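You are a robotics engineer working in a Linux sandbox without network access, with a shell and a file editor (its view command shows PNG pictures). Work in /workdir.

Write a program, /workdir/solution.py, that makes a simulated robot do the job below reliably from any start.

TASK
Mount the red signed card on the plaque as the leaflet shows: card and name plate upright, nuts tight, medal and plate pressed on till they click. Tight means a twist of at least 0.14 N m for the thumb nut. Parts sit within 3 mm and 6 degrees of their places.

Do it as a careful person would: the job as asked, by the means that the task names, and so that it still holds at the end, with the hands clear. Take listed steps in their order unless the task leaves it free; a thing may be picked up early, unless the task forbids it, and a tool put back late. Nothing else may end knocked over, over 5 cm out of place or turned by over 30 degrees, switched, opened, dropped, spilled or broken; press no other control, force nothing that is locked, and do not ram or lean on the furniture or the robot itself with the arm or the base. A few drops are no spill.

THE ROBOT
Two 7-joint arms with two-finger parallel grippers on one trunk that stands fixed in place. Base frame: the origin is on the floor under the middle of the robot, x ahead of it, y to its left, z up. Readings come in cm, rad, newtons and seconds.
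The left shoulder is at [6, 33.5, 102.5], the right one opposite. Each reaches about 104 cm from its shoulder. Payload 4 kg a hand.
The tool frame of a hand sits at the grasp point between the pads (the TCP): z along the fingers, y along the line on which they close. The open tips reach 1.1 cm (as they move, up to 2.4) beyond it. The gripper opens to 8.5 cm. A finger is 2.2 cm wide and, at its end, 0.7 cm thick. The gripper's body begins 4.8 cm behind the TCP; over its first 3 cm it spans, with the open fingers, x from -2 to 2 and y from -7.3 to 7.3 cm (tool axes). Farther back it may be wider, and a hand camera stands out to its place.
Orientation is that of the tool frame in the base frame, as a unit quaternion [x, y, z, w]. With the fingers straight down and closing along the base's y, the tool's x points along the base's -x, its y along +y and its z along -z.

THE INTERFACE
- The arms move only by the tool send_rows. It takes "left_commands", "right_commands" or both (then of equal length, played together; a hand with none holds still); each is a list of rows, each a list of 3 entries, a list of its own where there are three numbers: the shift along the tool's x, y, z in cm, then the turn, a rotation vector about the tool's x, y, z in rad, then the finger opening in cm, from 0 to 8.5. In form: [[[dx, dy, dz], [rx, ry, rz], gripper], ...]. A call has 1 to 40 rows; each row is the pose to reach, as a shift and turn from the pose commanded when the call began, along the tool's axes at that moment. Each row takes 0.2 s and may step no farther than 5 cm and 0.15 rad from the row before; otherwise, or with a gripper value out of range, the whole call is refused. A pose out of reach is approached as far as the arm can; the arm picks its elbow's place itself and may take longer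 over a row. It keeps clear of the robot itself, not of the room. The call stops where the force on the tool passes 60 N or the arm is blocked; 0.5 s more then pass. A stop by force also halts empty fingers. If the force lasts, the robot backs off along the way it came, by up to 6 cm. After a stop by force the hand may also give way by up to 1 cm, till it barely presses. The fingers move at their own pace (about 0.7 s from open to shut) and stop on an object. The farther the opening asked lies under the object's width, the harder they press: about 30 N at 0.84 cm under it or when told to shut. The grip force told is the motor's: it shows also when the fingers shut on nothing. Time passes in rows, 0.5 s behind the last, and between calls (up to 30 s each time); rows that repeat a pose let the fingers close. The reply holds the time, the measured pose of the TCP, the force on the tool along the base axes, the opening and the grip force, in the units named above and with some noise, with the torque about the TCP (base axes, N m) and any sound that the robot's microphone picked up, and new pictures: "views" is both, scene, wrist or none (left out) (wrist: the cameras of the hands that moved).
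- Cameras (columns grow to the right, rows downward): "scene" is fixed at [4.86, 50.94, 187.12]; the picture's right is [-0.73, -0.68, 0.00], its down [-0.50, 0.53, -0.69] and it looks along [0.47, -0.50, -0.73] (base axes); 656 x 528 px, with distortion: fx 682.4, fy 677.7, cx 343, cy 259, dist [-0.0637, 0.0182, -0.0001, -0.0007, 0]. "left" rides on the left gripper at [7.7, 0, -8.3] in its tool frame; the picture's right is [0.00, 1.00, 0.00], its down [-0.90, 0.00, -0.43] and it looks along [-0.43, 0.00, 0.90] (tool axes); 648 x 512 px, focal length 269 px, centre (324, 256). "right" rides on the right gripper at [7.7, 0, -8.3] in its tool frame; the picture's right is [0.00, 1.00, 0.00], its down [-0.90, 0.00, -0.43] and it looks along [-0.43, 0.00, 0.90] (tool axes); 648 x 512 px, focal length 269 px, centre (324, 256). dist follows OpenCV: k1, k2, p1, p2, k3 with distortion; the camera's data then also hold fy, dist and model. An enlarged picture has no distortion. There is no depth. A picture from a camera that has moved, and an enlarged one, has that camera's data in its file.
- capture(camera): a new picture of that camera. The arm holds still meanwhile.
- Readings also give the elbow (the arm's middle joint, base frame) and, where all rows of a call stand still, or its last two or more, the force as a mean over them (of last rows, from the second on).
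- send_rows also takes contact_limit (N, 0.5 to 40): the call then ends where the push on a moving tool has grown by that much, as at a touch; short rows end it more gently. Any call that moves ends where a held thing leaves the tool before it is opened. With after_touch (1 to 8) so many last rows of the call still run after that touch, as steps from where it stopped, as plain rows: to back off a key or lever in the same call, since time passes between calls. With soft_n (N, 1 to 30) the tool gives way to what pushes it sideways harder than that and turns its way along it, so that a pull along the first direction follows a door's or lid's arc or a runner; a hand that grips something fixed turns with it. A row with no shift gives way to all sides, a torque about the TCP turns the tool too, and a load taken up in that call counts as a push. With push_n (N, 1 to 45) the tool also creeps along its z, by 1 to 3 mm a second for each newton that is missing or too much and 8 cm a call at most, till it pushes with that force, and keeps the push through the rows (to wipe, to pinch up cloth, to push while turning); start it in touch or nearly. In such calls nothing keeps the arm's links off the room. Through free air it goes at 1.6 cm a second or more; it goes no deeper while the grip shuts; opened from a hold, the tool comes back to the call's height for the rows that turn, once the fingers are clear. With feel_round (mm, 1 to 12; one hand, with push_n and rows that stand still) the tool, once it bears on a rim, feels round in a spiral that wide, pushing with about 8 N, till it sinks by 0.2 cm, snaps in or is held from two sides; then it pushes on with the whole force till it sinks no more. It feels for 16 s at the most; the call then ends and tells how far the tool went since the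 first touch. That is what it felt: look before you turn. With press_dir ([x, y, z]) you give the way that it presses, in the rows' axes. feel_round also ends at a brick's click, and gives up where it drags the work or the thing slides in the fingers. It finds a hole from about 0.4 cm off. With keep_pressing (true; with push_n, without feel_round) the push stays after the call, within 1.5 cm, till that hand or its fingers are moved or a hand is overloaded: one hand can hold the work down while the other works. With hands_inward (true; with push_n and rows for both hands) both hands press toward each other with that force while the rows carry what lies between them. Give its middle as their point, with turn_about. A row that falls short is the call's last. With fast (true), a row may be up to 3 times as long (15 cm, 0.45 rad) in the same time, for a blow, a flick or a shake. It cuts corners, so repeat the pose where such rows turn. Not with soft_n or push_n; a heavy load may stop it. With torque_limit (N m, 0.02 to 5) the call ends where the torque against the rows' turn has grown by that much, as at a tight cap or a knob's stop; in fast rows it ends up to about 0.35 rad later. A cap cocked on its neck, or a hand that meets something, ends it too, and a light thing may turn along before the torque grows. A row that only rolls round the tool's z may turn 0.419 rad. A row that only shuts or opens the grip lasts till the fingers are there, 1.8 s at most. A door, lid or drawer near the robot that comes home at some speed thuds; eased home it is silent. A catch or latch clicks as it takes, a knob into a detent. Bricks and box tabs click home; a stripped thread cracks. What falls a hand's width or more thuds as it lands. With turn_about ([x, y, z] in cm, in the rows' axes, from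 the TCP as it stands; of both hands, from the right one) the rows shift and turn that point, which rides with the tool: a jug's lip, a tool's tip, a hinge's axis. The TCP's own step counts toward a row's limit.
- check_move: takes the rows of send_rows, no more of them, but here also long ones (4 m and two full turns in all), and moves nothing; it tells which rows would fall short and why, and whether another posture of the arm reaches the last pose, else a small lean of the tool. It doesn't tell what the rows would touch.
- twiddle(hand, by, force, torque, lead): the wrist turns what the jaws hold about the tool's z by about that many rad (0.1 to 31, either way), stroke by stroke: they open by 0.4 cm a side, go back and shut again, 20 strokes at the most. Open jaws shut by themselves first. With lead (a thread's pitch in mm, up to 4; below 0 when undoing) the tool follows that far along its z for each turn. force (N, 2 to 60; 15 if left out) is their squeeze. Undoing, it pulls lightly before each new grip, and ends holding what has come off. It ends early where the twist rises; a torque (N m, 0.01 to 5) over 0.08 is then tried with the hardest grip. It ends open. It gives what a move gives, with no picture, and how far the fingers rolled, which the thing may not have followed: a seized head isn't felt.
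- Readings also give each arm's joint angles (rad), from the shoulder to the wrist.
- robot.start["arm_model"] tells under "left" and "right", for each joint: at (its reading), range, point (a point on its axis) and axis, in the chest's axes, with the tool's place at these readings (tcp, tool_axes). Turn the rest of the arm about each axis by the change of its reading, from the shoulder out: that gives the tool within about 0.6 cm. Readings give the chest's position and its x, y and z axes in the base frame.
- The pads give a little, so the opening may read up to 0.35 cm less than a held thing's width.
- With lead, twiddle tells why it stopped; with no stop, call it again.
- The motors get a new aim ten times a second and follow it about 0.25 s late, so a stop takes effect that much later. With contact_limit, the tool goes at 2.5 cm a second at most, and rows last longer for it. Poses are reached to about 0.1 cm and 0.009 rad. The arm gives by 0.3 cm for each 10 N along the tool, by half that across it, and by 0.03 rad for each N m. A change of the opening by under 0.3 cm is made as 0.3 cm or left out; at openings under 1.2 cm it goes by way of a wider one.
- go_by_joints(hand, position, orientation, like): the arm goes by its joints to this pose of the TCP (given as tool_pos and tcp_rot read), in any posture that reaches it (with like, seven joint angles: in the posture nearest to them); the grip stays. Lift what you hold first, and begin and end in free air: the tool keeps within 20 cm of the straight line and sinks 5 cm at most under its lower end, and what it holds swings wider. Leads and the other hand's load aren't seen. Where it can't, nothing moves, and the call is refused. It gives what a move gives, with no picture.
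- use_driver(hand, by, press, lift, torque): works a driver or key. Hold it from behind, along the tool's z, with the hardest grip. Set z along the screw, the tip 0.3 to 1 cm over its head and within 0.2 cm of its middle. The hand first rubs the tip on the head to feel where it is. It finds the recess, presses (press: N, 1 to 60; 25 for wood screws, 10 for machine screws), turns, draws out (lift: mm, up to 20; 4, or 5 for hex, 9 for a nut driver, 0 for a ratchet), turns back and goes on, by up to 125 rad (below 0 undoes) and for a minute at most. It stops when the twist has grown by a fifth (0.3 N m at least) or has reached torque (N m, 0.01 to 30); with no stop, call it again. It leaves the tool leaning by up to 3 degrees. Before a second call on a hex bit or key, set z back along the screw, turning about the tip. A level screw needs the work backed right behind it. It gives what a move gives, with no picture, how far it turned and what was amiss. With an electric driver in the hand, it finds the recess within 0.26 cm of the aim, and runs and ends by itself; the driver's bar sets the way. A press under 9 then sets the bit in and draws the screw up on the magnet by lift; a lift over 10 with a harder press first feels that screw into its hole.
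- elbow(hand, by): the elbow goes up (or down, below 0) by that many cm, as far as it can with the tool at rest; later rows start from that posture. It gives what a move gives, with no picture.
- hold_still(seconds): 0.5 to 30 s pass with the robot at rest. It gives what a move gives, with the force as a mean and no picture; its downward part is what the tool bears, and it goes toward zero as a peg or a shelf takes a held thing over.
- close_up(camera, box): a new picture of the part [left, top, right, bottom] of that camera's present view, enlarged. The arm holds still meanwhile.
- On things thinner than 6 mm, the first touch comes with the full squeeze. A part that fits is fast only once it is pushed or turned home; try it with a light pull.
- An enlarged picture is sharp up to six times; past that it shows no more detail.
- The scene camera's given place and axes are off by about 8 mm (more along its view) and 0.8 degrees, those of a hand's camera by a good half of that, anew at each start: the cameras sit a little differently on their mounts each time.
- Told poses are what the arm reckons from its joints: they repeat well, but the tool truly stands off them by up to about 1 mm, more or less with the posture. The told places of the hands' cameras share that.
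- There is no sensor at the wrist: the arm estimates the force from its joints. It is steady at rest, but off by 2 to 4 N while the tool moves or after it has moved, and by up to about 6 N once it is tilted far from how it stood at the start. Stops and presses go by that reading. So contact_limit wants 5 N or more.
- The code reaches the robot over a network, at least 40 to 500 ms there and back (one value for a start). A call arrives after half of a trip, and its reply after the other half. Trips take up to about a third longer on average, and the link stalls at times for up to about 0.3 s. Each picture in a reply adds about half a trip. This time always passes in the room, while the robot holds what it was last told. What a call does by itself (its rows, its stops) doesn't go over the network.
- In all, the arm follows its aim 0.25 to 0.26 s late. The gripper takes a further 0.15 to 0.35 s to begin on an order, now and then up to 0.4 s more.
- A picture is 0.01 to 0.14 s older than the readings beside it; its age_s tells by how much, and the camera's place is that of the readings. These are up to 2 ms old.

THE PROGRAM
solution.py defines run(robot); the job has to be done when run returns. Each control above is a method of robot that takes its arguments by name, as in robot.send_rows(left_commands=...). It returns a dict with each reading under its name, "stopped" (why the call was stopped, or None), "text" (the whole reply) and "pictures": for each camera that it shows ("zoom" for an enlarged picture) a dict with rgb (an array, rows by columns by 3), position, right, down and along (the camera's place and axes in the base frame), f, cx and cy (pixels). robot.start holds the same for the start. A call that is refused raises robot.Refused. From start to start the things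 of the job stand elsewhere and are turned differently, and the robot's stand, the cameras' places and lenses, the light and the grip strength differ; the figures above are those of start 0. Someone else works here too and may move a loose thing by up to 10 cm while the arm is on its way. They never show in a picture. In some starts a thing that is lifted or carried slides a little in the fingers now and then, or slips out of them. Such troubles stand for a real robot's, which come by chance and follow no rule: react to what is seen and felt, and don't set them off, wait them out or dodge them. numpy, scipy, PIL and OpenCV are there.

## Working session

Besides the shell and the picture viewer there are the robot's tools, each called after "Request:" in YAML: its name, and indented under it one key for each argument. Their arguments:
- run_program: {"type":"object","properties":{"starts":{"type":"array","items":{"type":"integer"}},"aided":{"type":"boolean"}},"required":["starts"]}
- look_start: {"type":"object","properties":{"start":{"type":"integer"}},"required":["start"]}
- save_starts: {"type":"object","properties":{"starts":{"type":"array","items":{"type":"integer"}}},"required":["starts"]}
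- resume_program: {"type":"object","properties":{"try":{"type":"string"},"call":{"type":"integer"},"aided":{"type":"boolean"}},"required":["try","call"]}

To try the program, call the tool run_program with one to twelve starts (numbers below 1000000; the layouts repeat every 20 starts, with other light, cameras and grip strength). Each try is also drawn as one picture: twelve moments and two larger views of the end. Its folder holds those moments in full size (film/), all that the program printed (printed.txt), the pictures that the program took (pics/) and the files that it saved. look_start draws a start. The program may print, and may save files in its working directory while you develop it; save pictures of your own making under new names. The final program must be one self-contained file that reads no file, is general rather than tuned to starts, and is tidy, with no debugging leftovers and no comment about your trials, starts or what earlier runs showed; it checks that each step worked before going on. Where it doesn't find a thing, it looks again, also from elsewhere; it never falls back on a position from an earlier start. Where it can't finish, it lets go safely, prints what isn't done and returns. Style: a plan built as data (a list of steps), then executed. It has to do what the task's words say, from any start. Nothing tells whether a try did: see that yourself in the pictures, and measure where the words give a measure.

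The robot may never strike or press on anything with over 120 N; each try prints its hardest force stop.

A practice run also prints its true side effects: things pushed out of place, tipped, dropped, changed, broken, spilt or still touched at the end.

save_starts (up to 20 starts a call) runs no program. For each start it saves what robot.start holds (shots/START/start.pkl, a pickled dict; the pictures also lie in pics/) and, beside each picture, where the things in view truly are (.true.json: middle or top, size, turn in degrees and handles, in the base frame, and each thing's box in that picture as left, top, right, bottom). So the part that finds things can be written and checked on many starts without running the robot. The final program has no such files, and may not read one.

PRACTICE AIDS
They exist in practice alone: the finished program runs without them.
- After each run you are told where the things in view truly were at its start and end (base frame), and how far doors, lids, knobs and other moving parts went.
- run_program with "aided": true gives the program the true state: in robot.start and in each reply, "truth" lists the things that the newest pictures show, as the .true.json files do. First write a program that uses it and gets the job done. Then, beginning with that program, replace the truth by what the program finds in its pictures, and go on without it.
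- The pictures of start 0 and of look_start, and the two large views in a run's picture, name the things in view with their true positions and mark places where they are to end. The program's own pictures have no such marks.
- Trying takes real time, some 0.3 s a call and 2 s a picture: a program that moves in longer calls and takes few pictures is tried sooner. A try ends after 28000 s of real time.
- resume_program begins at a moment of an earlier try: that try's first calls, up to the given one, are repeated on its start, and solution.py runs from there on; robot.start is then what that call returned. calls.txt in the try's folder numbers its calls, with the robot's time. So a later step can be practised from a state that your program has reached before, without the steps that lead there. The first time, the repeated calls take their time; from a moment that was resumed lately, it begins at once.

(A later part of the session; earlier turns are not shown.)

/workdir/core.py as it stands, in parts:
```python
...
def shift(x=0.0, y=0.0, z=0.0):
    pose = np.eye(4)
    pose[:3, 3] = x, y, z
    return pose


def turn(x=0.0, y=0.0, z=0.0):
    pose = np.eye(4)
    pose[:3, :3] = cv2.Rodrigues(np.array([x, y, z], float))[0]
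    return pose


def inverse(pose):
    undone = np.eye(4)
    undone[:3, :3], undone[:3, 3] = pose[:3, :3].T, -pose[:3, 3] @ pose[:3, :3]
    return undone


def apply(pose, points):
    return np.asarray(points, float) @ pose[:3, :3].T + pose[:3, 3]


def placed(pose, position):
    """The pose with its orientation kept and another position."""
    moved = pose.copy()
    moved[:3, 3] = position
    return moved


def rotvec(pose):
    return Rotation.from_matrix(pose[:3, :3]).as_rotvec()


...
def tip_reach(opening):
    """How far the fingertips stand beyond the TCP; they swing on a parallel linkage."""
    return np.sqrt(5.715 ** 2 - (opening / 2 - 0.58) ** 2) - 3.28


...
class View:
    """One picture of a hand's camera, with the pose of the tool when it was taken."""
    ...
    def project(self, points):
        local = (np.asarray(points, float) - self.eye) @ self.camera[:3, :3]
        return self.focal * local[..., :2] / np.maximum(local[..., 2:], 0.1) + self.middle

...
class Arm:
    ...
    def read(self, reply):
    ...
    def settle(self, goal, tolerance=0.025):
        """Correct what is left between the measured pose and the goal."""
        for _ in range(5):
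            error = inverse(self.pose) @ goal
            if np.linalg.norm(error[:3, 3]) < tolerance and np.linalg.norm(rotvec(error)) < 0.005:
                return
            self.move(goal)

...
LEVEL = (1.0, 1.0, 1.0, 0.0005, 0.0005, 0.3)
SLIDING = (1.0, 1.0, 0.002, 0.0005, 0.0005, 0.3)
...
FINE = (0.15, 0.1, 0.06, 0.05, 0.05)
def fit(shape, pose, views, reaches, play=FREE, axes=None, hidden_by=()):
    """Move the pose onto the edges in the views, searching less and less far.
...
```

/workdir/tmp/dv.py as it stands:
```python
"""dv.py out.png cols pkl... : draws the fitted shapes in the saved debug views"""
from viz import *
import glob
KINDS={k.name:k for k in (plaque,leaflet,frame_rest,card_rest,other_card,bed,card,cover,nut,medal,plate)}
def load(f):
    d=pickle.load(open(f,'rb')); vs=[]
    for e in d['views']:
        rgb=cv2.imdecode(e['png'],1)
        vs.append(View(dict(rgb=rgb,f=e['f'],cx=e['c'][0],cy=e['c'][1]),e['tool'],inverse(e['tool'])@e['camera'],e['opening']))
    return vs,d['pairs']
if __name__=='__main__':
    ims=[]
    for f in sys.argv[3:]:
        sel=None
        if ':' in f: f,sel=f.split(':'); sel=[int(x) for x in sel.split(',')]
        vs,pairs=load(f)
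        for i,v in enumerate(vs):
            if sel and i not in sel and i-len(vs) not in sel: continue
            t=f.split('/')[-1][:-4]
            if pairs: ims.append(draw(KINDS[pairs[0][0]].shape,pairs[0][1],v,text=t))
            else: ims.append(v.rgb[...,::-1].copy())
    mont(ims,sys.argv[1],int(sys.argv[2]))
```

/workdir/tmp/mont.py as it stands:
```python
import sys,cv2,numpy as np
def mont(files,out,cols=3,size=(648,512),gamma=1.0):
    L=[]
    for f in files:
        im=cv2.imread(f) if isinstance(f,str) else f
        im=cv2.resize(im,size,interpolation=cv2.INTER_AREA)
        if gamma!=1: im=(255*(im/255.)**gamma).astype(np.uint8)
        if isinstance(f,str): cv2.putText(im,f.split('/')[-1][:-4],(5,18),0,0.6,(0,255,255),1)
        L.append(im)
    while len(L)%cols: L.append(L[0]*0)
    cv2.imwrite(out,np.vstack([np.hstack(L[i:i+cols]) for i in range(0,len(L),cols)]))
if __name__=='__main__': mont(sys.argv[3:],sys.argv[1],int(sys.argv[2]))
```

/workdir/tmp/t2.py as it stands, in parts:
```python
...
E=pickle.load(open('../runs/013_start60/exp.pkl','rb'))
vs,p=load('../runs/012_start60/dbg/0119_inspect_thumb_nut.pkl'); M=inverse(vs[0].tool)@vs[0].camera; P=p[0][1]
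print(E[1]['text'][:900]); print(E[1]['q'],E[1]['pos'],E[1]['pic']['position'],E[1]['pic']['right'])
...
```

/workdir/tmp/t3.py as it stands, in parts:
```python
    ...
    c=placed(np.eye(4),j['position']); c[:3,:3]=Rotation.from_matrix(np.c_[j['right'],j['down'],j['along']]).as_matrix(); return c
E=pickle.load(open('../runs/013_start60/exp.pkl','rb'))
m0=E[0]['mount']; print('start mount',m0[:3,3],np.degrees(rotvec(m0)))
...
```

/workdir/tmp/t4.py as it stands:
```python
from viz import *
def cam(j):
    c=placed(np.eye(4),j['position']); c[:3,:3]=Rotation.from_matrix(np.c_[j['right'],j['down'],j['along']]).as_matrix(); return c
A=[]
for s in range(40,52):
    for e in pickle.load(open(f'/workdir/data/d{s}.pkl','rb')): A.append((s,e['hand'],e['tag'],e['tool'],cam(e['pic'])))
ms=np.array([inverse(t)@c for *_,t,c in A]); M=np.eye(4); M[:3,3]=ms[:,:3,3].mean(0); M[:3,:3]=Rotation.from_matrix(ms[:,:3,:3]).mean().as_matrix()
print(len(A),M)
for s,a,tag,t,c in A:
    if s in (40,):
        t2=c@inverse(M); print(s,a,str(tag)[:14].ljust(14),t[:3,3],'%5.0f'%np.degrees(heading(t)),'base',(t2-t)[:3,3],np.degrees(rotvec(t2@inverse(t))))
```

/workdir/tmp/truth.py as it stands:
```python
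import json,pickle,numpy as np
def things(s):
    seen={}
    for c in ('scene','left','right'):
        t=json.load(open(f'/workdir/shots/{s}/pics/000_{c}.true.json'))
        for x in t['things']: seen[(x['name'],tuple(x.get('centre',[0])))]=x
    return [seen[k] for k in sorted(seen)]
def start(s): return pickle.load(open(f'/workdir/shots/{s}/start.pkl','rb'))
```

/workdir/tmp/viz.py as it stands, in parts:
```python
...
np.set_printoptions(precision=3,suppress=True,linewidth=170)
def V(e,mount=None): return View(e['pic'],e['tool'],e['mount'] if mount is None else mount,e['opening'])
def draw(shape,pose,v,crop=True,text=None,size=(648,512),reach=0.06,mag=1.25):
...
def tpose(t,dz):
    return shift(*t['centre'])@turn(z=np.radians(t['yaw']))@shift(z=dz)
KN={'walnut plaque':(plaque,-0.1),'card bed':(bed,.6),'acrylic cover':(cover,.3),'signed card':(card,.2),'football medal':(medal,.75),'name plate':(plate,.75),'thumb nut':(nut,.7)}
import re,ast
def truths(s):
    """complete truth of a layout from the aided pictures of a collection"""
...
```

```bash
cd /workdir/tmp && cat > t5.py <<'EOF'
from viz import *
E=pickle.load(open('../runs/014_start60/exp.pkl','rb'))
def cam(j):
    c=placed(np.eye(4),j['position']); c[:3,:3]=Rotation.from_matrix(np.c_[j['right'],j['down'],j['along']]).as_matrix(); return c
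M=np.eye(4); M[:3,3]=7.711,0,-8.357; M[:3,:3]=turn(y=-np.arctan2(.43,.903))[:3,:3]@turn(z=np.pi/2)[:3,:3]
T0=cam(E[2]['pic'])@inverse(M); R0=E[2]['tool']
for e in E:
    c=inverse(T0)@cam(e['pic'])@inverse(M); r=inverse(R0)@e['tool']
    print(e['tag'].ljust(9),'%.1f'%e['clock'],'cmd %5.2f %5.2f %5.2f'%tuple(e['cmd']),' cam-cmd %5.2f %5.2f %5.2f'%tuple(c[:3,3]-e['cmd']),'%5.2f %5.2f %5.2f'%tuple(np.degrees(rotvec(c))),' read-cam %5.2f %5.2f %5.2f'%tuple(r[:3,3]-c[:3,3]),e['F'])
EOF
python3 t5.py
```

```text
start     20.1 cmd  0.00  0.00  0.00  cam-cmd  0.01 -0.03  0.06  0.08 -0.15 -0.03  read-cam  0.04 -0.00 -0.08 [2.5 1.1 0.1]
  rest    21.2 cmd  0.00  0.00  0.00  cam-cmd  0.00  0.00 -0.01 -0.00  0.01 -0.00  read-cam -0.00 -0.00 -0.00 [ 1.6  0.1 -1.7]
  rest    23.9 cmd  0.00  0.00  0.00  cam-cmd -0.00  0.00  0.00 -0.00  0.00 -0.00  read-cam  0.00 -0.00  0.00 [ 1.6  0.2 -1.6]
zero      24.9 cmd  0.00  0.00  0.00  cam-cmd -0.00 -0.01  0.00  0.00 -0.00 -0.01  read-cam  0.00  0.01 -0.00 [ 1.5  0.2 -1.8]
  rest    26.1 cmd  0.00  0.00  0.00  cam-cmd -0.00 -0.01  0.00  0.00 -0.00 -0.01  read-cam  0.00  0.01 -0.00 [ 1.5  0.  -1.9]
d0 0.02   27.1 cmd  0.02  0.00  0.00  cam-cmd -0.02  0.00 -0.00  0.00 -0.00 -0.01  read-cam  0.00 -0.00  0.00 [ 1.6  0.  -1.8]
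  rest    28.2 cmd  0.02  0.00  0.00  cam-cmd -0.02 -0.00 -0.00  0.00 -0.00 -0.00  read-cam  0.00  0.00  0.00 [ 1.6  0.  -1.7]
d0 0.02   29.1 cmd  0.04  0.00  0.00  cam-cmd -0.04  0.00  0.00  0.00  0.00 -0.00  read-cam -0.00 -0.00 -0.00 [ 1.5  0.  -1.6]
  rest    30.4 cmd  0.04  0.00  0.00  cam-cmd -0.04 -0.00 -0.00  0.00 -0.00 -0.00  read-cam  0.00  0.00  0.00 [ 1.6  0.  -1.9]
d0 0.02   31.3 cmd  0.06  0.00  0.00  cam-cmd -0.06  0.00 -0.00  0.00 -0.00 -0.01  read-cam  0.00 -0.00  0.00 [ 1.6  0.  -1.9]
  rest    32.5 cmd  0.06  0.00  0.00  cam-cmd -0.06  0.00  0.00  0.00  0.00 -0.00  read-cam -0.00 -0.00 -0.00 [ 1.5  0.  -1.7]
d0 0.05   33.4 cmd  0.11  0.00  0.00  cam-cmd  0.07 -0.05  0.02  0.01 -0.01 -0.02  read-cam -0.05 -0.02 -0.01 [ 1.1 -0.4 -1. ]
  rest    34.6 cmd  0.11  0.00  0.00  cam-cmd  0.05 -0.04  0.01  0.01 -0.00 -0.01  read-cam -0.05 -0.02 -0.01 [ 0.9 -0.2 -0.8]
d0 0.05   35.5 cmd  0.16  0.00  0.00  cam-cmd -0.00 -0.04  0.02  0.01 -0.01 -0.02  read-cam -0.05 -0.02 -0.02 [ 0.9 -0.5 -0.9]
  rest    36.6 cmd  0.16  0.00  0.00  cam-cmd -0.00 -0.04  0.02  0.01 -0.01 -0.01  read-cam -0.05 -0.02 -0.02 [ 1.  -0.4 -1. ]
d0 -0.05  37.6 cmd  0.11  0.00  0.00  cam-cmd  0.05 -0.04  0.02  0.01 -0.01 -0.01  read-cam -0.05 -0.02 -0.01 [ 1.1 -0.3 -0.8]
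  rest    38.8 cmd  0.11  0.00  0.00  cam-cmd  0.05 -0.04  0.02  0.01 -0.01 -0.02  read-cam -0.05 -0.02 -0.01 [ 1.1 -0.5 -1.1]
d0 -0.05  39.7 cmd  0.06  0.00  0.00  cam-cmd -0.01 -0.04 -0.08 -0.04  0.06  0.01  read-cam -0.07  0.02  0.05 [0.9 1.1 0.2]
  rest    40.9 cmd  0.06  0.00  0.00  cam-cmd  0.02 -0.05 -0.04  0.01 -0.02 -0.02  read-cam -0.03  0.01 -0.01 [1.1 0.8 0. ]
d0 -0.02  41.8 cmd  0.04  0.00  0.00  cam-cmd  0.04 -0.05 -0.05  0.01 -0.01 -0.02  read-cam -0.03  0.01 -0.01 [ 1.1  0.7 -0.1]
  rest    43.0 cmd  0.04  0.00  0.00  cam-cmd  0.04 -0.05 -0.04  0.01 -0.01 -0.02  read-cam -0.03  0.01 -0.01 [1.1 0.8 0. ]
d0 -0.02  43.9 cmd  0.02  0.00  0.00  cam-cmd  0.06 -0.05 -0.04  0.01 -0.01 -0.02  read-cam -0.03  0.01 -0.01 [1.  0.8 0. ]
  rest    45.1 cmd  0.02  0.00  0.00  cam-cmd  0.06 -0.05 -0.04  0.01 -0.01 -0.02  read-cam -0.03  0.01 -0.02 [1.2 0.9 0.1]
d0 0.10   46.0 cmd  0.12  0.00  0.00  cam-cmd -0.04 -0.05 -0.04  0.01 -0.01 -0.02  read-cam -0.03  0.01 -0.01 [0.9 0.8 0.2]
  rest    47.2 cmd  0.12  0.00  0.00  cam-cmd -0.04 -0.05 -0.04  0.01 -0.01 -0.02  read-cam -0.03  0.01 -0.02 [1.  0.8 0. ]
d0 -0.10  48.1 cmd  0.02  0.00  0.00  cam-cmd  0.06 -0.05 -0.04  0.01 -0.01 -0.02  read-cam -0.03  0.01 -0.02 [1.  0.8 0.1]
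  rest    49.3 cmd  0.02  0.00  0.00  cam-cmd  0.06 -0.05 -0.04  0.01 -0.01 -0.02  read-cam -0.03  0.01 -0.02 [1.1 0.9 0.1]
d1 0.02   50.2 cmd  0.02  0.02  0.00  cam-cmd  0.06 -0.07 -0.04  0.01 -0.01 -0.02  read-cam -0.03  0.01 -0.01 [0.9 0.7 0.1]
  rest    51.4 cmd  0.02  0.02  0.00  cam-cmd  0.06 -0.07 -0.04  0.01 -0.01 -0.02  read-cam -0.03  0.01 -0.02 [ 1.   0.7 -0.1]
d1 0.02   52.3 cmd  0.02  0.04  0.00  cam-cmd -0.01 -0.01 -0.05  0.00 -0.00 -0.02  read-cam -0.02  0.02  0.01 [ 0.8  2.5 -0.1]
  rest    53.5 cmd  0.02  0.04  0.00  cam-cmd -0.01 -0.02 -0.05 -0.00 -0.00 -0.02  read-cam -0.02  0.02  0.02 [0.8 2.2 0. ]
d1 0.02   54.4 cmd  0.02  0.06  0.00  cam-cmd -0.01 -0.04 -0.05  0.00 -0.00 -0.03  read-cam -0.02  0.02  0.02 [ 1.   2.3 -0.2]
  rest    55.6 cmd  0.02  0.06  0.00  cam-cmd -0.01 -0.04 -0.05 -0.00 -0.00 -0.03  read-cam -0.02  0.02  0.02 [0.7 2.2 0. ]
d1 0.05   56.5 cmd  0.02  0.11  0.00  cam-cmd -0.01 -0.09 -0.05  0.00 -0.00 -0.03  read-cam -0.02  0.02  0.02 [0.7 2.3 0. ]
  rest    57.8 cmd  0.02  0.11  0.00  cam-cmd -0.01 -0.09 -0.05 -0.00 -0.00 -0.02  read-cam -0.02  0.02  0.02 [ 0.7  2.3 -0.1]
d1 0.05   58.7 cmd  0.02  0.16  0.00  cam-cmd -0.06 -0.04 -0.05 -0.01  0.01 -0.00  read-cam -0.03  0.01 -0.01 [0.9 2.1 0.3]
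  rest    59.9 cmd  0.02  0.16  0.00  cam-cmd -0.05 -0.06 -0.04 -0.01  0.01 -0.02  read-cam -0.03  0.02 -0.01 [0.8 2.  0.4]
d1 -0.05  60.8 cmd  0.02  0.11  0.00  cam-cmd -0.05  0.00 -0.04 -0.01  0.01 -0.01  read-cam -0.03  0.01 -0.01 [0.9 2.1 0.4]
  rest    62.0 cmd  0.02  0.11  0.00  cam-cmd -0.05  0.00 -0.04 -0.01  0.01 -0.01  read-cam -0.03  0.01 -0.01 [0.9 2.2 0.3]
d1 -0.05  62.9 cmd  0.02  0.06  0.00  cam-cmd -0.01 -0.06 -0.05  0.02 -0.01 -0.04  read-cam  0.00  0.02 -0.02 [ 0.9  2.1 -0.1]
  rest    64.1 cmd  0.02  0.06  0.00  cam-cmd -0.02 -0.05 -0.05  0.02 -0.00 -0.03  read-cam  0.00  0.02 -0.02 [ 0.8  2.  -0.2]
d1 -0.02  65.0 cmd  0.02  0.04  0.00  cam-cmd -0.02 -0.03 -0.05  0.02 -0.00 -0.03  read-cam  0.00  0.02 -0.02 [ 0.9  2.1 -0.3]
  rest    66.2 cmd  0.02  0.04  0.00  cam-cmd -0.02 -0.03 -0.05  0.02 -0.00 -0.03  read-cam  0.00  0.02 -0.02 [ 1.   2.1 -0.2]
d1 -0.02  67.1 cmd  0.02  0.02  0.00  cam-cmd -0.02 -0.01 -0.05  0.02 -0.00 -0.03  read-cam  0.00  0.02 -0.02 [1.  2.1 0. ]
  rest    68.3 cmd  0.02  0.02  0.00  cam-cmd -0.02 -0.01 -0.05  0.02 -0.00 -0.03  read-cam  0.00  0.02 -0.02 [1.1 2.2 0.1]
d1 0.10   69.2 cmd  0.02  0.12  0.00  cam-cmd -0.02 -0.11 -0.05  0.02 -0.00 -0.03  read-cam  0.00  0.02 -0.02 [ 0.9  2.1 -0.2]
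  rest    70.4 cmd  0.02  0.12  0.00  cam-cmd -0.02 -0.11 -0.05  0.02 -0.00 -0.03  read-cam  0.00  0.02 -0.02 [ 0.9  2.  -0.1]
d1 -0.10  71.3 cmd  0.02  0.02  0.00  cam-cmd -0.02 -0.01 -0.05  0.02 -0.00 -0.03  read-cam  0.00  0.02 -0.02 [1.1 2.2 0. ]
  rest    72.5 cmd  0.02  0.02  0.00  cam-cmd -0.02 -0.01 -0.05  0.02 -0.00 -0.03  read-cam  0.00  0.02 -0.02 [1.  2.1 0. ]
down      75.2 cmd  0.02  0.02  1.20  cam-cmd -0.05 -0.01 -0.04 -0.00 -0.00 -0.03  read-cam  0.01  0.01 -0.02 [0.5 0.3 0.2]
  rest    76.4 cmd  0.02  0.02  1.20  cam-cmd -0.06 -0.01 -0.03  0.00 -0.01 -0.03  read-cam  0.01  0.01 -0.02 [0.8 0.3 0. ]
up        77.5 cmd  0.02  0.02  0.00  cam-cmd -0.05 -0.03 -0.01  0.03 -0.02  0.00  read-cam  0.00 -0.01 -0.02 [ 0.6  2.1 -0.6]
  rest    78.7 cmd  0.02  0.02  0.00  cam-cmd -0.03 -0.04 -0.03  0.02 -0.00 -0.02  read-cam -0.00 -0.00 -0.01 [ 0.6  2.  -0.5]
down      81.4 cmd  0.02  0.02  1.20  cam-cmd -0.00 -0.04 -0.02 -0.02 -0.00 -0.03  read-cam -0.02 -0.02 -0.02 [-0.2  0.5  1.4]
  rest    82.6 cmd  0.02  0.02  1.20  cam-cmd -0.00 -0.03 -0.02 -0.01 -0.01 -0.03  read-cam -0.03 -0.03 -0.03 [-0.2  0.5  1.3]
up        83.7 cmd  0.02  0.02  0.00  cam-cmd -0.01 -0.07 -0.00  0.03 -0.01  0.01  read-cam -0.01  0.01 -0.02 [ 0.4  1.1 -0.6]
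  rest    84.9 cmd  0.02  0.02  0.00  cam-cmd  0.01 -0.07 -0.02  0.01  0.01 -0.02  read-cam -0.01  0.01 -0.01 [ 0.3  1.2 -0.4]
down      87.7 cmd  0.02  0.02  1.20  cam-cmd -0.01 -0.01 -0.04 -0.00  0.03 -0.02  read-cam -0.02  0.01 -0.01 [1.  2.7 0.5]
  rest    88.9 cmd  0.02  0.02  1.20  cam-cmd -0.02 -0.01 -0.03  0.00  0.02 -0.02  read-cam -0.02  0.02 -0.01 [1.2 2.7 0.6]
up        90.0 cmd  0.02  0.02  0.00  cam-cmd -0.04 -0.05 -0.03 -0.01 -0.01 -0.00  read-cam -0.02 -0.00 -0.01 [ 1.   0.9 -0.1]
  rest    91.2 cmd  0.02  0.02  0.00  cam-cmd -0.03 -0.05 -0.01 -0.01 -0.01 -0.02  read-cam -0.02 -0.01 -0.02 [ 0.7  0.8 -0.2]
down      93.9 cmd  0.02  0.02  1.20  cam-cmd  0.03 -0.03  0.01 -0.01  0.01 -0.03  read-cam -0.04 -0.01 -0.01 [2.4 2.3 2.2]
  rest    95.1 cmd  0.02  0.02  1.20  cam-cmd  0.02 -0.03  0.01 -0.00  0.01 -0.02  read-cam -0.04 -0.02 -0.01 [2.6 2.4 2.1]
up        96.2 cmd  0.02  0.02  0.00  cam-cmd -0.07 -0.00 -0.00 -0.01 -0.01  0.02  read-cam -0.02 -0.01 -0.03 [ 2.3 -0.1  1. ]
  rest    97.4 cmd  0.02  0.02  0.00  cam-cmd -0.03 -0.06 -0.01 -0.01  0.02 -0.02  read-cam -0.04 -0.00 -0.04 [2.3 0.3 1.1]
```

```bash
cd /workdir/tmp
cat > t6.py <<'EOF'
from dv import *
E=pickle.load(open('../runs/013_start60/exp.pkl','rb'))
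vs,p=load('../runs/012_start60/dbg/0119_inspect_thumb_nut.pkl'); M=inverse(vs[0].tool)@vs[0].camera
ims=[]
for e in E:
    if e['tag'][0]!='f' or e['tag']=='f7.0': continue
    v=V(e,M); im=(255*(v.rgb[...,::-1]/255.)**0.55).astype(np.uint8).copy(); o=e['opening']
    for s in(-1,1):
        P=apply(v.tool,[[1.1,s*o/2,tip_reach(o)],[-1.1,s*o/2,tip_reach(o)],[1.1,s*o/2,tip_reach(o)-1.5],[1.1,s*(o/2+.7),tip_reach(o)]])
        for q in v.project(P): cv2.circle(im,tuple(int(x*16) for x in q),30,(0,0,255),-1,cv2.LINE_AA,4)
    cv2.putText(im,'%s %.2f'%(e['tag'],o),(4,16),0,.6,(0,255,255),1); ims.append(im)
mont(ims,'a.png',3)
EOF
python3 t6.py
cat > t4b.py <<'EOF'
exec(open('t4.py').read().split("print(len(A)")[0])
for s in range(40,52):
  for h in('left','right'):
    L=[(t,c) for s2,a,tag,t,c in A if s2==s and a==h]
    X=np.vstack([np.c_[t[:3,:3],np.eye(3)] for t,c in L]); y=np.concatenate([c[:3,3]-t[:3,3] for t,c in L])
    x=np.linalg.lstsq(X,y,rcond=None)[0]
    b=np.array([(c@inverse(M)-t)[:3,3] for t,c in L]); r=np.degrees([rotvec(c@inverse(M)@inverse(t)) for t,c in L])
    print(s,h[0],'mount',x[:3],'bias',b.mean(0),'sd',b.std(0),'rot',r.mean(0))
EOF
python3 t4b.py
```

```text
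40 l mount [ 7.684  0.005 -8.281] bias [-0.005  0.071 -0.015] sd [0.018 0.019 0.009] rot [ 0.039  0.016 -0.001]
40 r mount [ 7.683  0.009 -8.279] bias [ 0.022 -0.027  0.019] sd [0.016 0.016 0.015] rot [ 0.038 -0.02   0.006]
41 l mount [ 7.687 -0.002 -8.312] bias [-0.042  0.077 -0.003] sd [0.017 0.012 0.018] rot [0.055 0.085 0.043]
41 r mount [ 7.686  0.    -8.293] bias [ 0.028 -0.028  0.039] sd [0.017 0.018 0.016] rot [0.029 0.08  0.02 ]
42 l mount [ 7.686 -0.008 -8.289] bias [-0.026 -0.045 -0.022] sd [0.02  0.019 0.014] rot [ 0.051 -0.025 -0.078]
42 r mount [ 7.695  0.001 -8.312] bias [-0.014  0.04   0.011] sd [0.018 0.014 0.016] rot [ 0.028 -0.039 -0.097]
43 l mount [ 7.681 -0.003 -8.308] bias [ 0.052 -0.016 -0.022] sd [0.019 0.02  0.019] rot [-0.021 -0.016  0.011]
43 r mount [ 7.674 -0.007 -8.287] bias [-0.028 -0.033  0.009] sd [0.017 0.022 0.016] rot [-0.048  0.007  0.004]
44 l mount [ 7.686 -0.008 -8.312] bias [ 0.07   0.015 -0.012] sd [0.014 0.013 0.017] rot [-0.03  -0.013  0.06 ]
44 r mount [ 7.682  0.005 -8.262] bias [-0.014 -0.057  0.027] sd [0.022 0.021 0.014] rot [-0.01  -0.024  0.057]
45 l mount [ 7.685  0.013 -8.33 ] bias [ 0.061  0.045 -0.012] sd [0.02  0.024 0.015] rot [ 0.007 -0.04   0.067]
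45 r mount [ 7.689 -0.004 -8.318] bias [-0.001 -0.057  0.035] sd [0.017 0.019 0.015] rot [ 0.002 -0.026  0.064]
46 l mount [ 7.694  0.005 -8.324] bias [ 0.044  0.026 -0.019] sd [0.016 0.01  0.014] rot [-0.084  0.026 -0.095]
46 r mount [ 7.69   0.002 -8.309] bias [-0.01  -0.052  0.021] sd [0.015 0.018 0.011] rot [-0.08   0.014 -0.074]
47 l mount [ 7.689 -0.002 -8.289] bias [-0.063  0.037 -0.017] sd [0.018 0.016 0.013] rot [0.023 0.029 0.099]
47 r mount [ 7.689 -0.006 -8.32 ] bias [ 0.034 -0.009  0.023] sd [0.017 0.02  0.02 ] rot [0.025 0.041 0.093]
48 l mount [ 7.679  0.009 -8.269] bias [-0.027 -0.057 -0.026] sd [0.015 0.02  0.012] rot [ 0.029 -0.058 -0.072]
48 r mount [ 7.686  0.012 -8.273] bias [-0.008  0.044  0.021] sd [0.018 0.018 0.011] rot [ 0.002 -0.043 -0.059]
49 l mount [ 7.698 -0.003 -8.322] bias [ 0.07  -0.05  -0.006] sd [0.021 0.014 0.017] rot [-0.011 -0.023 -0.028]
49 r mount [ 7.68  -0.003 -8.327] bias [-0.045 -0.021  0.045] sd [0.02  0.017 0.018] rot [-0.013 -0.    -0.031]
50 l mount [ 7.689  0.001 -8.296] bias [ 0.014  0.085 -0.007] sd [0.023 0.017 0.016] rot [ 0.046 -0.028  0.018]
50 r mount [ 7.677  0.007 -8.335] bias [ 0.036 -0.036  0.036] sd [0.018 0.021 0.019] rot [ 0.07 -0.04  0.05]
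51 l mount [ 7.696  0.005 -8.302] bias [ 0.079  0.019 -0.013] sd [0.016 0.016 0.012] rot [-0.057 -0.054 -0.024]
51 r mount [ 7.689 -0.001 -8.312] bias [-0.012 -0.049  0.025] sd [0.016 0.015 0.023] rot [-0.033 -0.068 -0.032]
```

View /workdir/tmp/a.png

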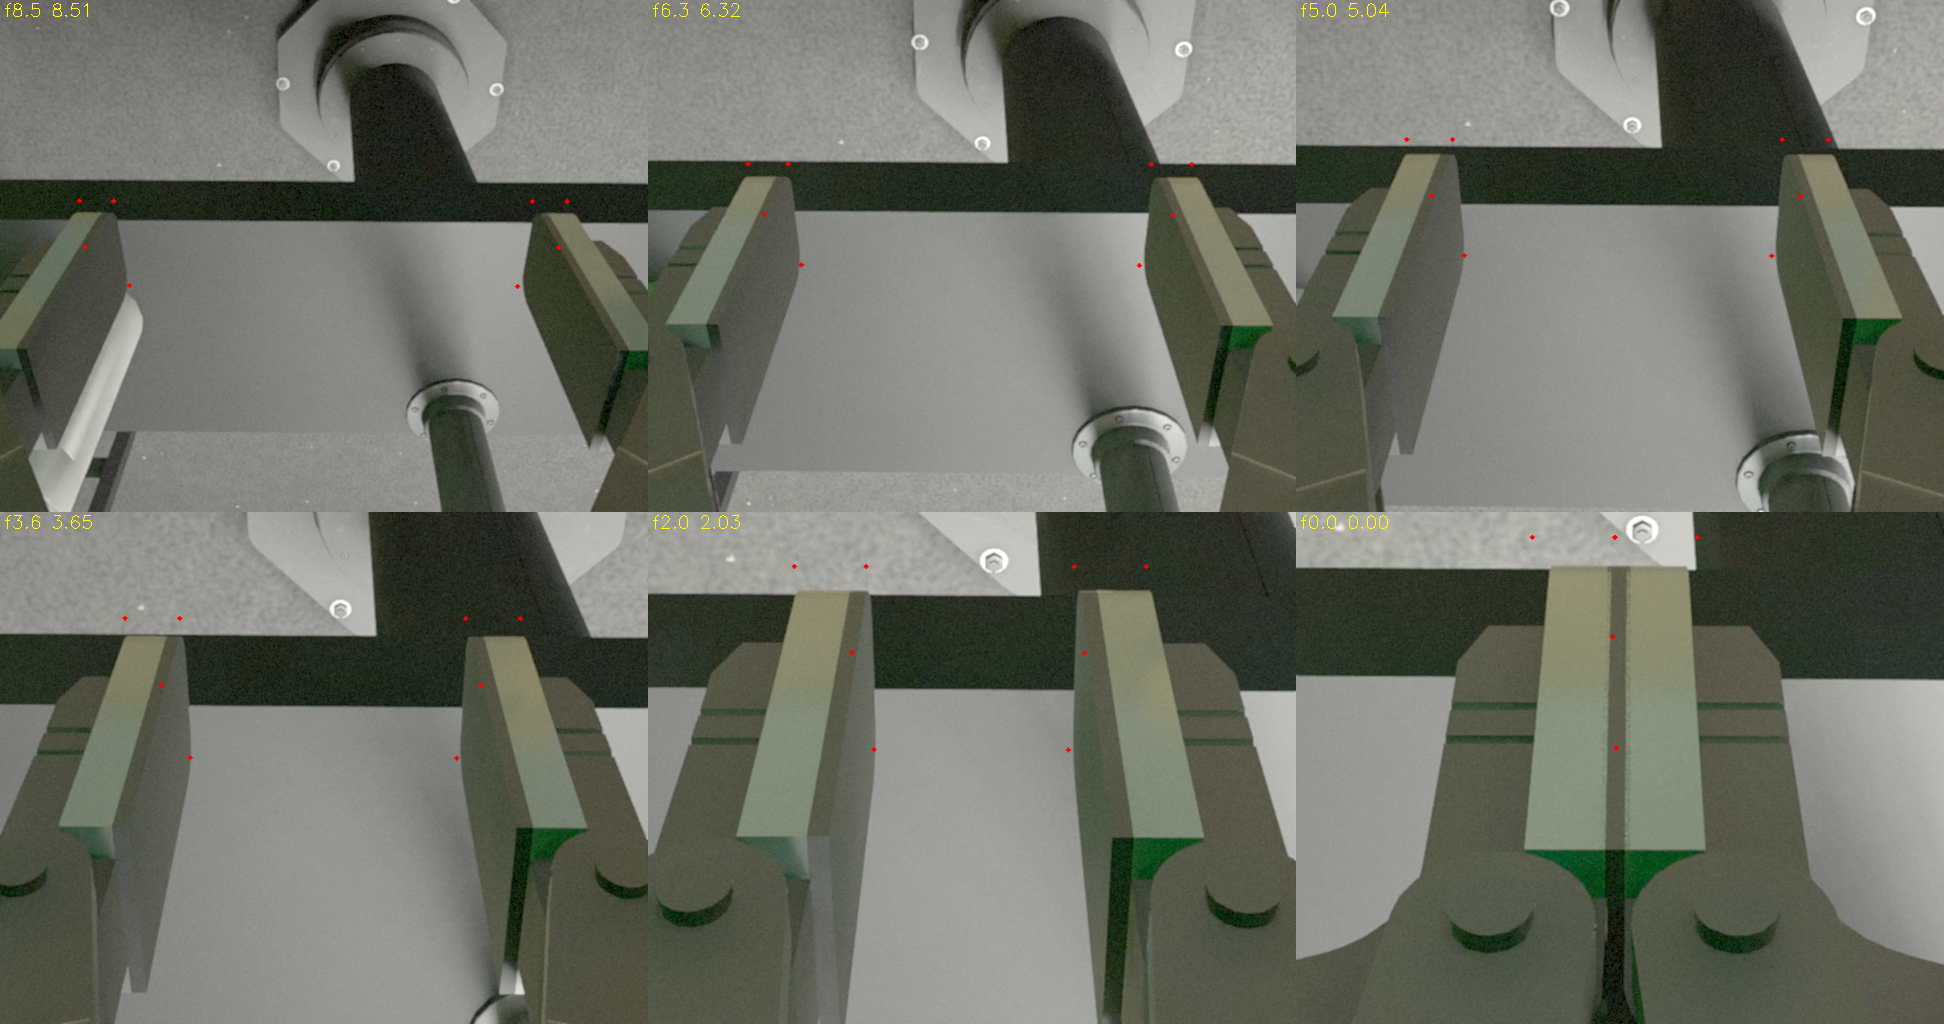

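```bash
cd /workdir/tmp && cat t_cal.py; cat t_meas.py
```

```text
from viz import *
M={}
for s in range(40,52):
    L=pickle.load(open(f'../data/d{s}.pkl','rb')); T=truths(s)
    for h,k,n in(('left',cover,'acrylic cover'),('right',card,'signed card')):
        t=min([t for t in T if t['name']==n],key=lambda t:t['centre'][1])
        es=[e for e in L if e['tag']=='cal' and e['hand']==h]
        t0=time.time(); vs=[V(e) for e in es]
        near=np.array(t['centre'])+[0.7,-0.5,0.3]
        c,sc=calibration(k,vs,near); t1=time.time()-t0
        M[s,h]=es[0]['mount']@c
        vs=[V(e,M[s,h]) for e in es]
        f,_=measure(k,vs[:3],near)
        f=fit(k.shape,f.pose,vs,(.08,.05,.05))
        singles=np.array([fit(k.shape,f.pose,[v],(.1,.06,.05),SLIDING).pose[:3,3]-f.pose[:3,3] for v in vs])
        print(s,h,'%.2f %.1fs'%(sc,t1),c[:3,3],np.degrees(rotvec(c)).round(2),'err',f.pose[:3,3]-tpose(t,KN[n][1])[:3,3],'%.2f'%f.score,'spread %.3f'%abs(singles[:,:2]).max())
pickle.dump(M,open('mounts.pkl','wb'))
from viz import *
M=pickle.load(open('mounts.pkl','rb'))
only=sys.argv[1:]; import os; rng=np.random.default_rng(int(os.environ.get("S",0))); ims=[]; R={}
for s in range(40,52):
    L=[e for e in pickle.load(open(f'../data/d{s}.pkl','rb')) if not isinstance(e['tag'],str)]; T=truths(s)
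    for a,b in zip(L[::2],L[1::2]):
        n,c=a['tag']; k,dz=KN[n]
        if only and not any(o in n for o in only): continue
        t=min(T,key=lambda t:np.linalg.norm(np.subtract(t['centre'],c)))
        vs=[V(e,M[s,e['hand']]) for e in(a,b)]; t0=time.time()
        near=np.r_[np.array(c[:2])+rng.normal(0,.5,2),93+k.height+rng.uniform(-1,1)*float(os.environ.get("H",0))]
        f,sc=measure(k,vs,near); dt=time.time()-t0
        p=2*np.pi/k.alike
        mid=apply(f.pose,[0,0,-dz])
        yaw=np.degrees((heading(f.pose)-np.radians(t['yaw'])+p/2)%p-p/2)
        tl=np.degrees(np.arccos(f.pose[2,2]))
        R.setdefault(n,[]).append((s,f.score,sc,*(mid-c),yaw,tl,t['tilt'],dt))
        bad=np.linalg.norm(mid-c)>.25 or abs(tl-t['tilt'])>4 or (abs(yaw)>3 and k is not nut)
        if bad:
            print(s,n,'%.2f %.2f'%(f.score,sc),mid-c,'yaw %.1f tilt %.0f/%d'%(yaw,tl,t['tilt']))
            ims+= [draw(k.shape,f.pose,v,text=f'{s} {n} {f.score:.2f}',size=(324,256),mag=1.6) for v in vs]
for n,r in R.items():
    r=np.array(r); print(n,len(r),'score',np.sort(r[:,1])[:4],'sweep',np.sort(r[:,2])[:4],'med err',np.median(r[:,3:7],0),'t %.1f'%r[:,-1].mean())
if ims: mont(ims[:30],'a.png',6,(324,256))
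```

```bash
cd /workdir/tmp && python3 - <<'EOF'
s=open('viz.py').read()
s=s.replace("def V(e,mount=None): return View(e['pic'],e['tool'],e['mount'] if mount is None else mount,e['opening'])",
'''NOM=shift(7.687,0,-8.3)@turn(y=-0.4444)@turn(z=np.pi/2)
def camof(j):
    c=placed(np.eye(4),j['position']); c[:3,:3]=Rotation.from_matrix(np.c_[j['right'],j['down'],j['along']]).as_matrix(); return c
import os
BYTOOL=os.environ.get('BYTOOL')
def V(e,mount=None): return View(e['pic'],e['tool'] if BYTOOL else camof(e['pic'])@inverse(NOM),NOM if mount is None else mount,e['opening'])''')
open('viz.py','w').write(s)
s=open('t_cal.py').read().replace("es[0]['mount']@c","NOM@c"); open('t_cal.py','w').write(s)
EOF
python3 -c "
exec(open('t4.py').read().split('print(len(A)')[0]); print(np.degrees(rotvec(inverse(NOM)@M)))"
(BYTOOL=1 python3 t_cal.py > cal_tool.txt; ) ; python3 t_cal.py > cal_cam.txt; paste <(cut -c1-200 cal_tool.txt | sed 's/\[.*err/err/') <(sed 's/\[.*err/err/' cal_cam.txt)
```

```text
[-0.004 -0.003 -0.015]
40 left 0.60 2.1s err [ 0.062 -0.028  0.039] 0.58 spread 0.022	40 left 0.62 2.0s err [0.072 0.056 0.045] 0.62 spread 0.014
40 right 0.83 2.3s err [-0.043 -0.005  0.044] 0.80 spread 0.012	40 right 0.83 3.1s err [-0.01  -0.016  0.133] 0.80 spread 0.013
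41 left 0.64 2.0s err [ 0.005 -0.028 -0.01 ] 0.66 spread 0.020	41 left 0.65 2.3s err [-0.031  0.055  0.025] 0.65 spread 0.024
41 right 0.79 2.9s err [-0.083  0.057  0.014] 0.76 spread 0.023	41 right 0.78 3.2s err [-0.058  0.04   0.137] 0.77 spread 0.027
42 left 0.68 1.6s err [ 0.01  -0.002  0.01 ] 0.67 spread 0.020	42 left 0.61 2.0s err [-0.001 -0.057  0.064] 0.62 spread 0.025
42 right 0.83 3.0s err [-0.021  0.116  0.088] 0.80 spread 0.008	42 right 0.79 2.4s err [-0.032  0.151  0.174] 0.77 spread 0.020
43 left 0.50 2.0s err [-0.025  0.045  0.018] 0.57 spread 0.029	43 left 0.57 1.4s err [0.038 0.015 0.016] 0.60 spread 0.025
43 right 0.77 2.2s err [0.038 0.073 0.027] 0.73 spread 0.033	43 right 0.70 2.2s err [0.024 0.04  0.074] 0.77 spread 0.035
44 left 0.59 1.9s err [ 0.029 -0.029 -0.016] 0.57 spread 0.020	44 left 0.59 2.0s err [ 0.113 -0.017  0.018] 0.58 spread 0.018
44 right 0.77 2.4s err [-0.005  0.008  0.007] 0.72 spread 0.024	44 right 0.75 2.9s err [-0.021 -0.04   0.114] 0.73 spread 0.028
45 left 0.53 1.8s err [ 0.    -0.039 -0.054] 0.55 spread 0.019	45 left 0.63 1.9s err [0.094 0.02  0.041] 0.61 spread 0.010
45 right 0.86 3.1s err [-0.061  0.039 -0.058] 0.83 spread 0.008	45 right 0.84 2.5s err [-0.045 -0.004  0.112] 0.82 spread 0.009
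46 left 0.56 2.0s err [-0.017 -0.023  0.021] 0.62 spread 0.020	46 left 0.59 1.6s err [ 0.025 -0.018  0.018] 0.62 spread 0.013
46 right 0.70 3.1s err [0.012 0.152 0.032] 0.71 spread 0.036	46 right 0.81 3.2s err [0.019 0.083 0.128] 0.76 spread 0.020
47 left 0.60 2.0s err [-0.015  0.055  0.042] 0.57 spread 0.026	47 left 0.61 2.0s err [-0.079  0.119  0.136] 0.60 spread 0.023
47 right 0.85 3.2s err [-0.001 -0.007 -0.032] 0.82 spread 0.012	47 right 0.66 2.8s err [0.032 0.006 0.039] 0.75 spread 0.038
48 left 0.62 1.9s err [ 0.042 -0.051 -0.083] 0.60 spread 0.030	48 left 0.62 1.5s err [ 0.034 -0.097  0.031] 0.68 spread 0.020
48 right 0.78 2.9s err [-0.019 -0.024 -0.036] 0.77 spread 0.014	48 right 0.75 3.1s err [-0.021  0.032  0.067] 0.74 spread 0.031
49 left 0.59 1.9s err [-0.003 -0.033 -0.055] 0.59 spread 0.032	49 left 0.59 1.9s err [ 0.087 -0.079  0.023] 0.68 spread 0.030
49 right 0.85 3.1s err [-0.029  0.017  0.05 ] 0.81 spread 0.011	49 right 0.83 2.1s err [-0.049 -0.011  0.067] 0.79 spread 0.011
50 left 0.57 1.6s err [ 0.031 -0.051 -0.005] 0.57 spread 0.025	50 left 0.50 1.9s err [0.037 0.056 0.032] 0.52 spread 0.039
50 right 0.74 2.7s err [-0.015  0.051  0.022] 0.71 spread 0.031	50 right 0.81 2.2s err [0.045 0.038 0.098] 0.78 spread 0.015
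51 left 0.61 1.8s err [-0.002 -0.06  -0.022] 0.61 spread 0.021	51 left 0.61 2.0s err [ 0.082 -0.035  0.043] 0.60 spread 0.013
51 right 0.83 3.0s err [-0.039  0.019  0.051] 0.82 spread 0.016	51 right 0.84 3.0s err [-0.026 -0.029  0.114] 0.83 spread 0.007
```

```bash
cd /workdir/tmp && cp mounts.pkl mounts_cam.pkl && (BYTOOL=1 python3 t_cal.py >/dev/null; cp mounts.pkl mounts_tool.pkl; cp mounts_cam.pkl mounts.pkl) && cat > t7.py <<'EOF'
from viz import *
M=pickle.load(open('mounts_%s.pkl'%('tool' if BYTOOL else 'cam'),'rb')); R={}
for s in range(40,52):
    L=[e for e in pickle.load(open(f'../data/d{s}.pkl','rb')) if not isinstance(e['tag'],str)]; T=truths(s)
    for a,b in zip(L[::2],L[1::2]):
        n,c=a['tag']; k,dz=KN[n]
        t=min(T,key=lambda t:np.linalg.norm(np.subtract(t['centre'],c)))
        if t['tilt']: continue
        vs=[V(e,M[s,e['hand']]) for e in(a,b)]
        P=tpose(t,dz); P[2,3]={plaque:95.2}.get(k,t['foot_top_z'][1])
        P0=P; P=max((fit(k.shape,P@turn(z=w),vs,(.3,.2,*FINE),LEVEL) for w in ((0,.17,.34) if k is nut else (0,))),key=lambda f:f.score).pose
        f=[fit(k.shape,P,[v],FINE,SLIDING).pose[:3,3] for v in vs]
        R.setdefault((n,a['hand']),[]).append((s,*(P-P0)[:3,3],np.linalg.norm(f[0]-f[1])))
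for n,r in R.items():
    r=np.array(r); print(str(n).ljust(30),len(r),'mean',np.median(r[:,1:4],0),'sd',r[:,1:4].std(0),'epi %.3f'%np.sqrt((r[:,4]**2).mean()))
r=np.array(R['thumb nut','left']); print('nut z within start sd',np.sqrt(np.mean([r[r[:,0]==s,3].var(ddof=1) for s in set(r[:,0]) if (r[:,0]==s).sum()>1])))
EOF
BYTOOL=1 python3 t7.py; python3 t7.py
```

```text
('card bed', 'left')           12 mean [ 0.    -0.038 -0.071] sd [0.022 0.038 0.052] epi 0.052
('acrylic cover', 'left')      12 mean [ 0.012 -0.034  0.001] sd [0.025 0.036 0.038] epi 0.028
('thumb nut', 'left')          38 mean [ 0.01  -0.033  0.02 ] sd [0.032 0.034 0.047] epi 0.020
('walnut plaque', 'left')      12 mean [-0.013 -0.021 -0.04 ] sd [0.055 0.044 0.046] epi 0.036
('walnut plaque', 'right')     12 mean [-0.013  0.    -0.06 ] sd [0.05  0.041 0.063] epi 0.048
('signed card', 'right')       12 mean [-0.027  0.017 -0.008] sd [0.03  0.056 0.039] epi 0.029
('name plate', 'right')        11 mean [-0.047 -0.017 -0.022] sd [0.049 0.047 0.047] epi 0.038
('football medal', 'right')    9 mean [-0.034 -0.011  0.018] sd [0.044 0.07  0.047] epi 0.015
nut z within start sd 0.04071763761213685
('card bed', 'left')           12 mean [ 0.032  0.008 -0.005] sd [0.058 0.062 0.045] epi 0.039
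('acrylic cover', 'left')      12 mean [ 0.043 -0.     0.054] sd [0.06  0.062 0.041] epi 0.034
('thumb nut', 'left')          38 mean [0.041 0.008 0.059] sd [0.062 0.062 0.049] epi 0.026
('walnut plaque', 'left')      12 mean [0.041 0.007 0.025] sd [0.047 0.075 0.037] epi 0.036
('walnut plaque', 'right')     12 mean [-0.026  0.001  0.042] sd [0.059 0.04  0.049] epi 0.028
('signed card', 'right')       12 mean [-0.027  0.009  0.083] sd [0.034 0.051 0.044] epi 0.030
('name plate', 'right')        11 mean [-0.032 -0.025  0.086] sd [0.043 0.04  0.055] epi 0.031
('football medal', 'right')    9 mean [-0.041 -0.037  0.115] sd [0.032 0.055 0.042] epi 0.015
nut z within start sd 0.02759716378928312
```

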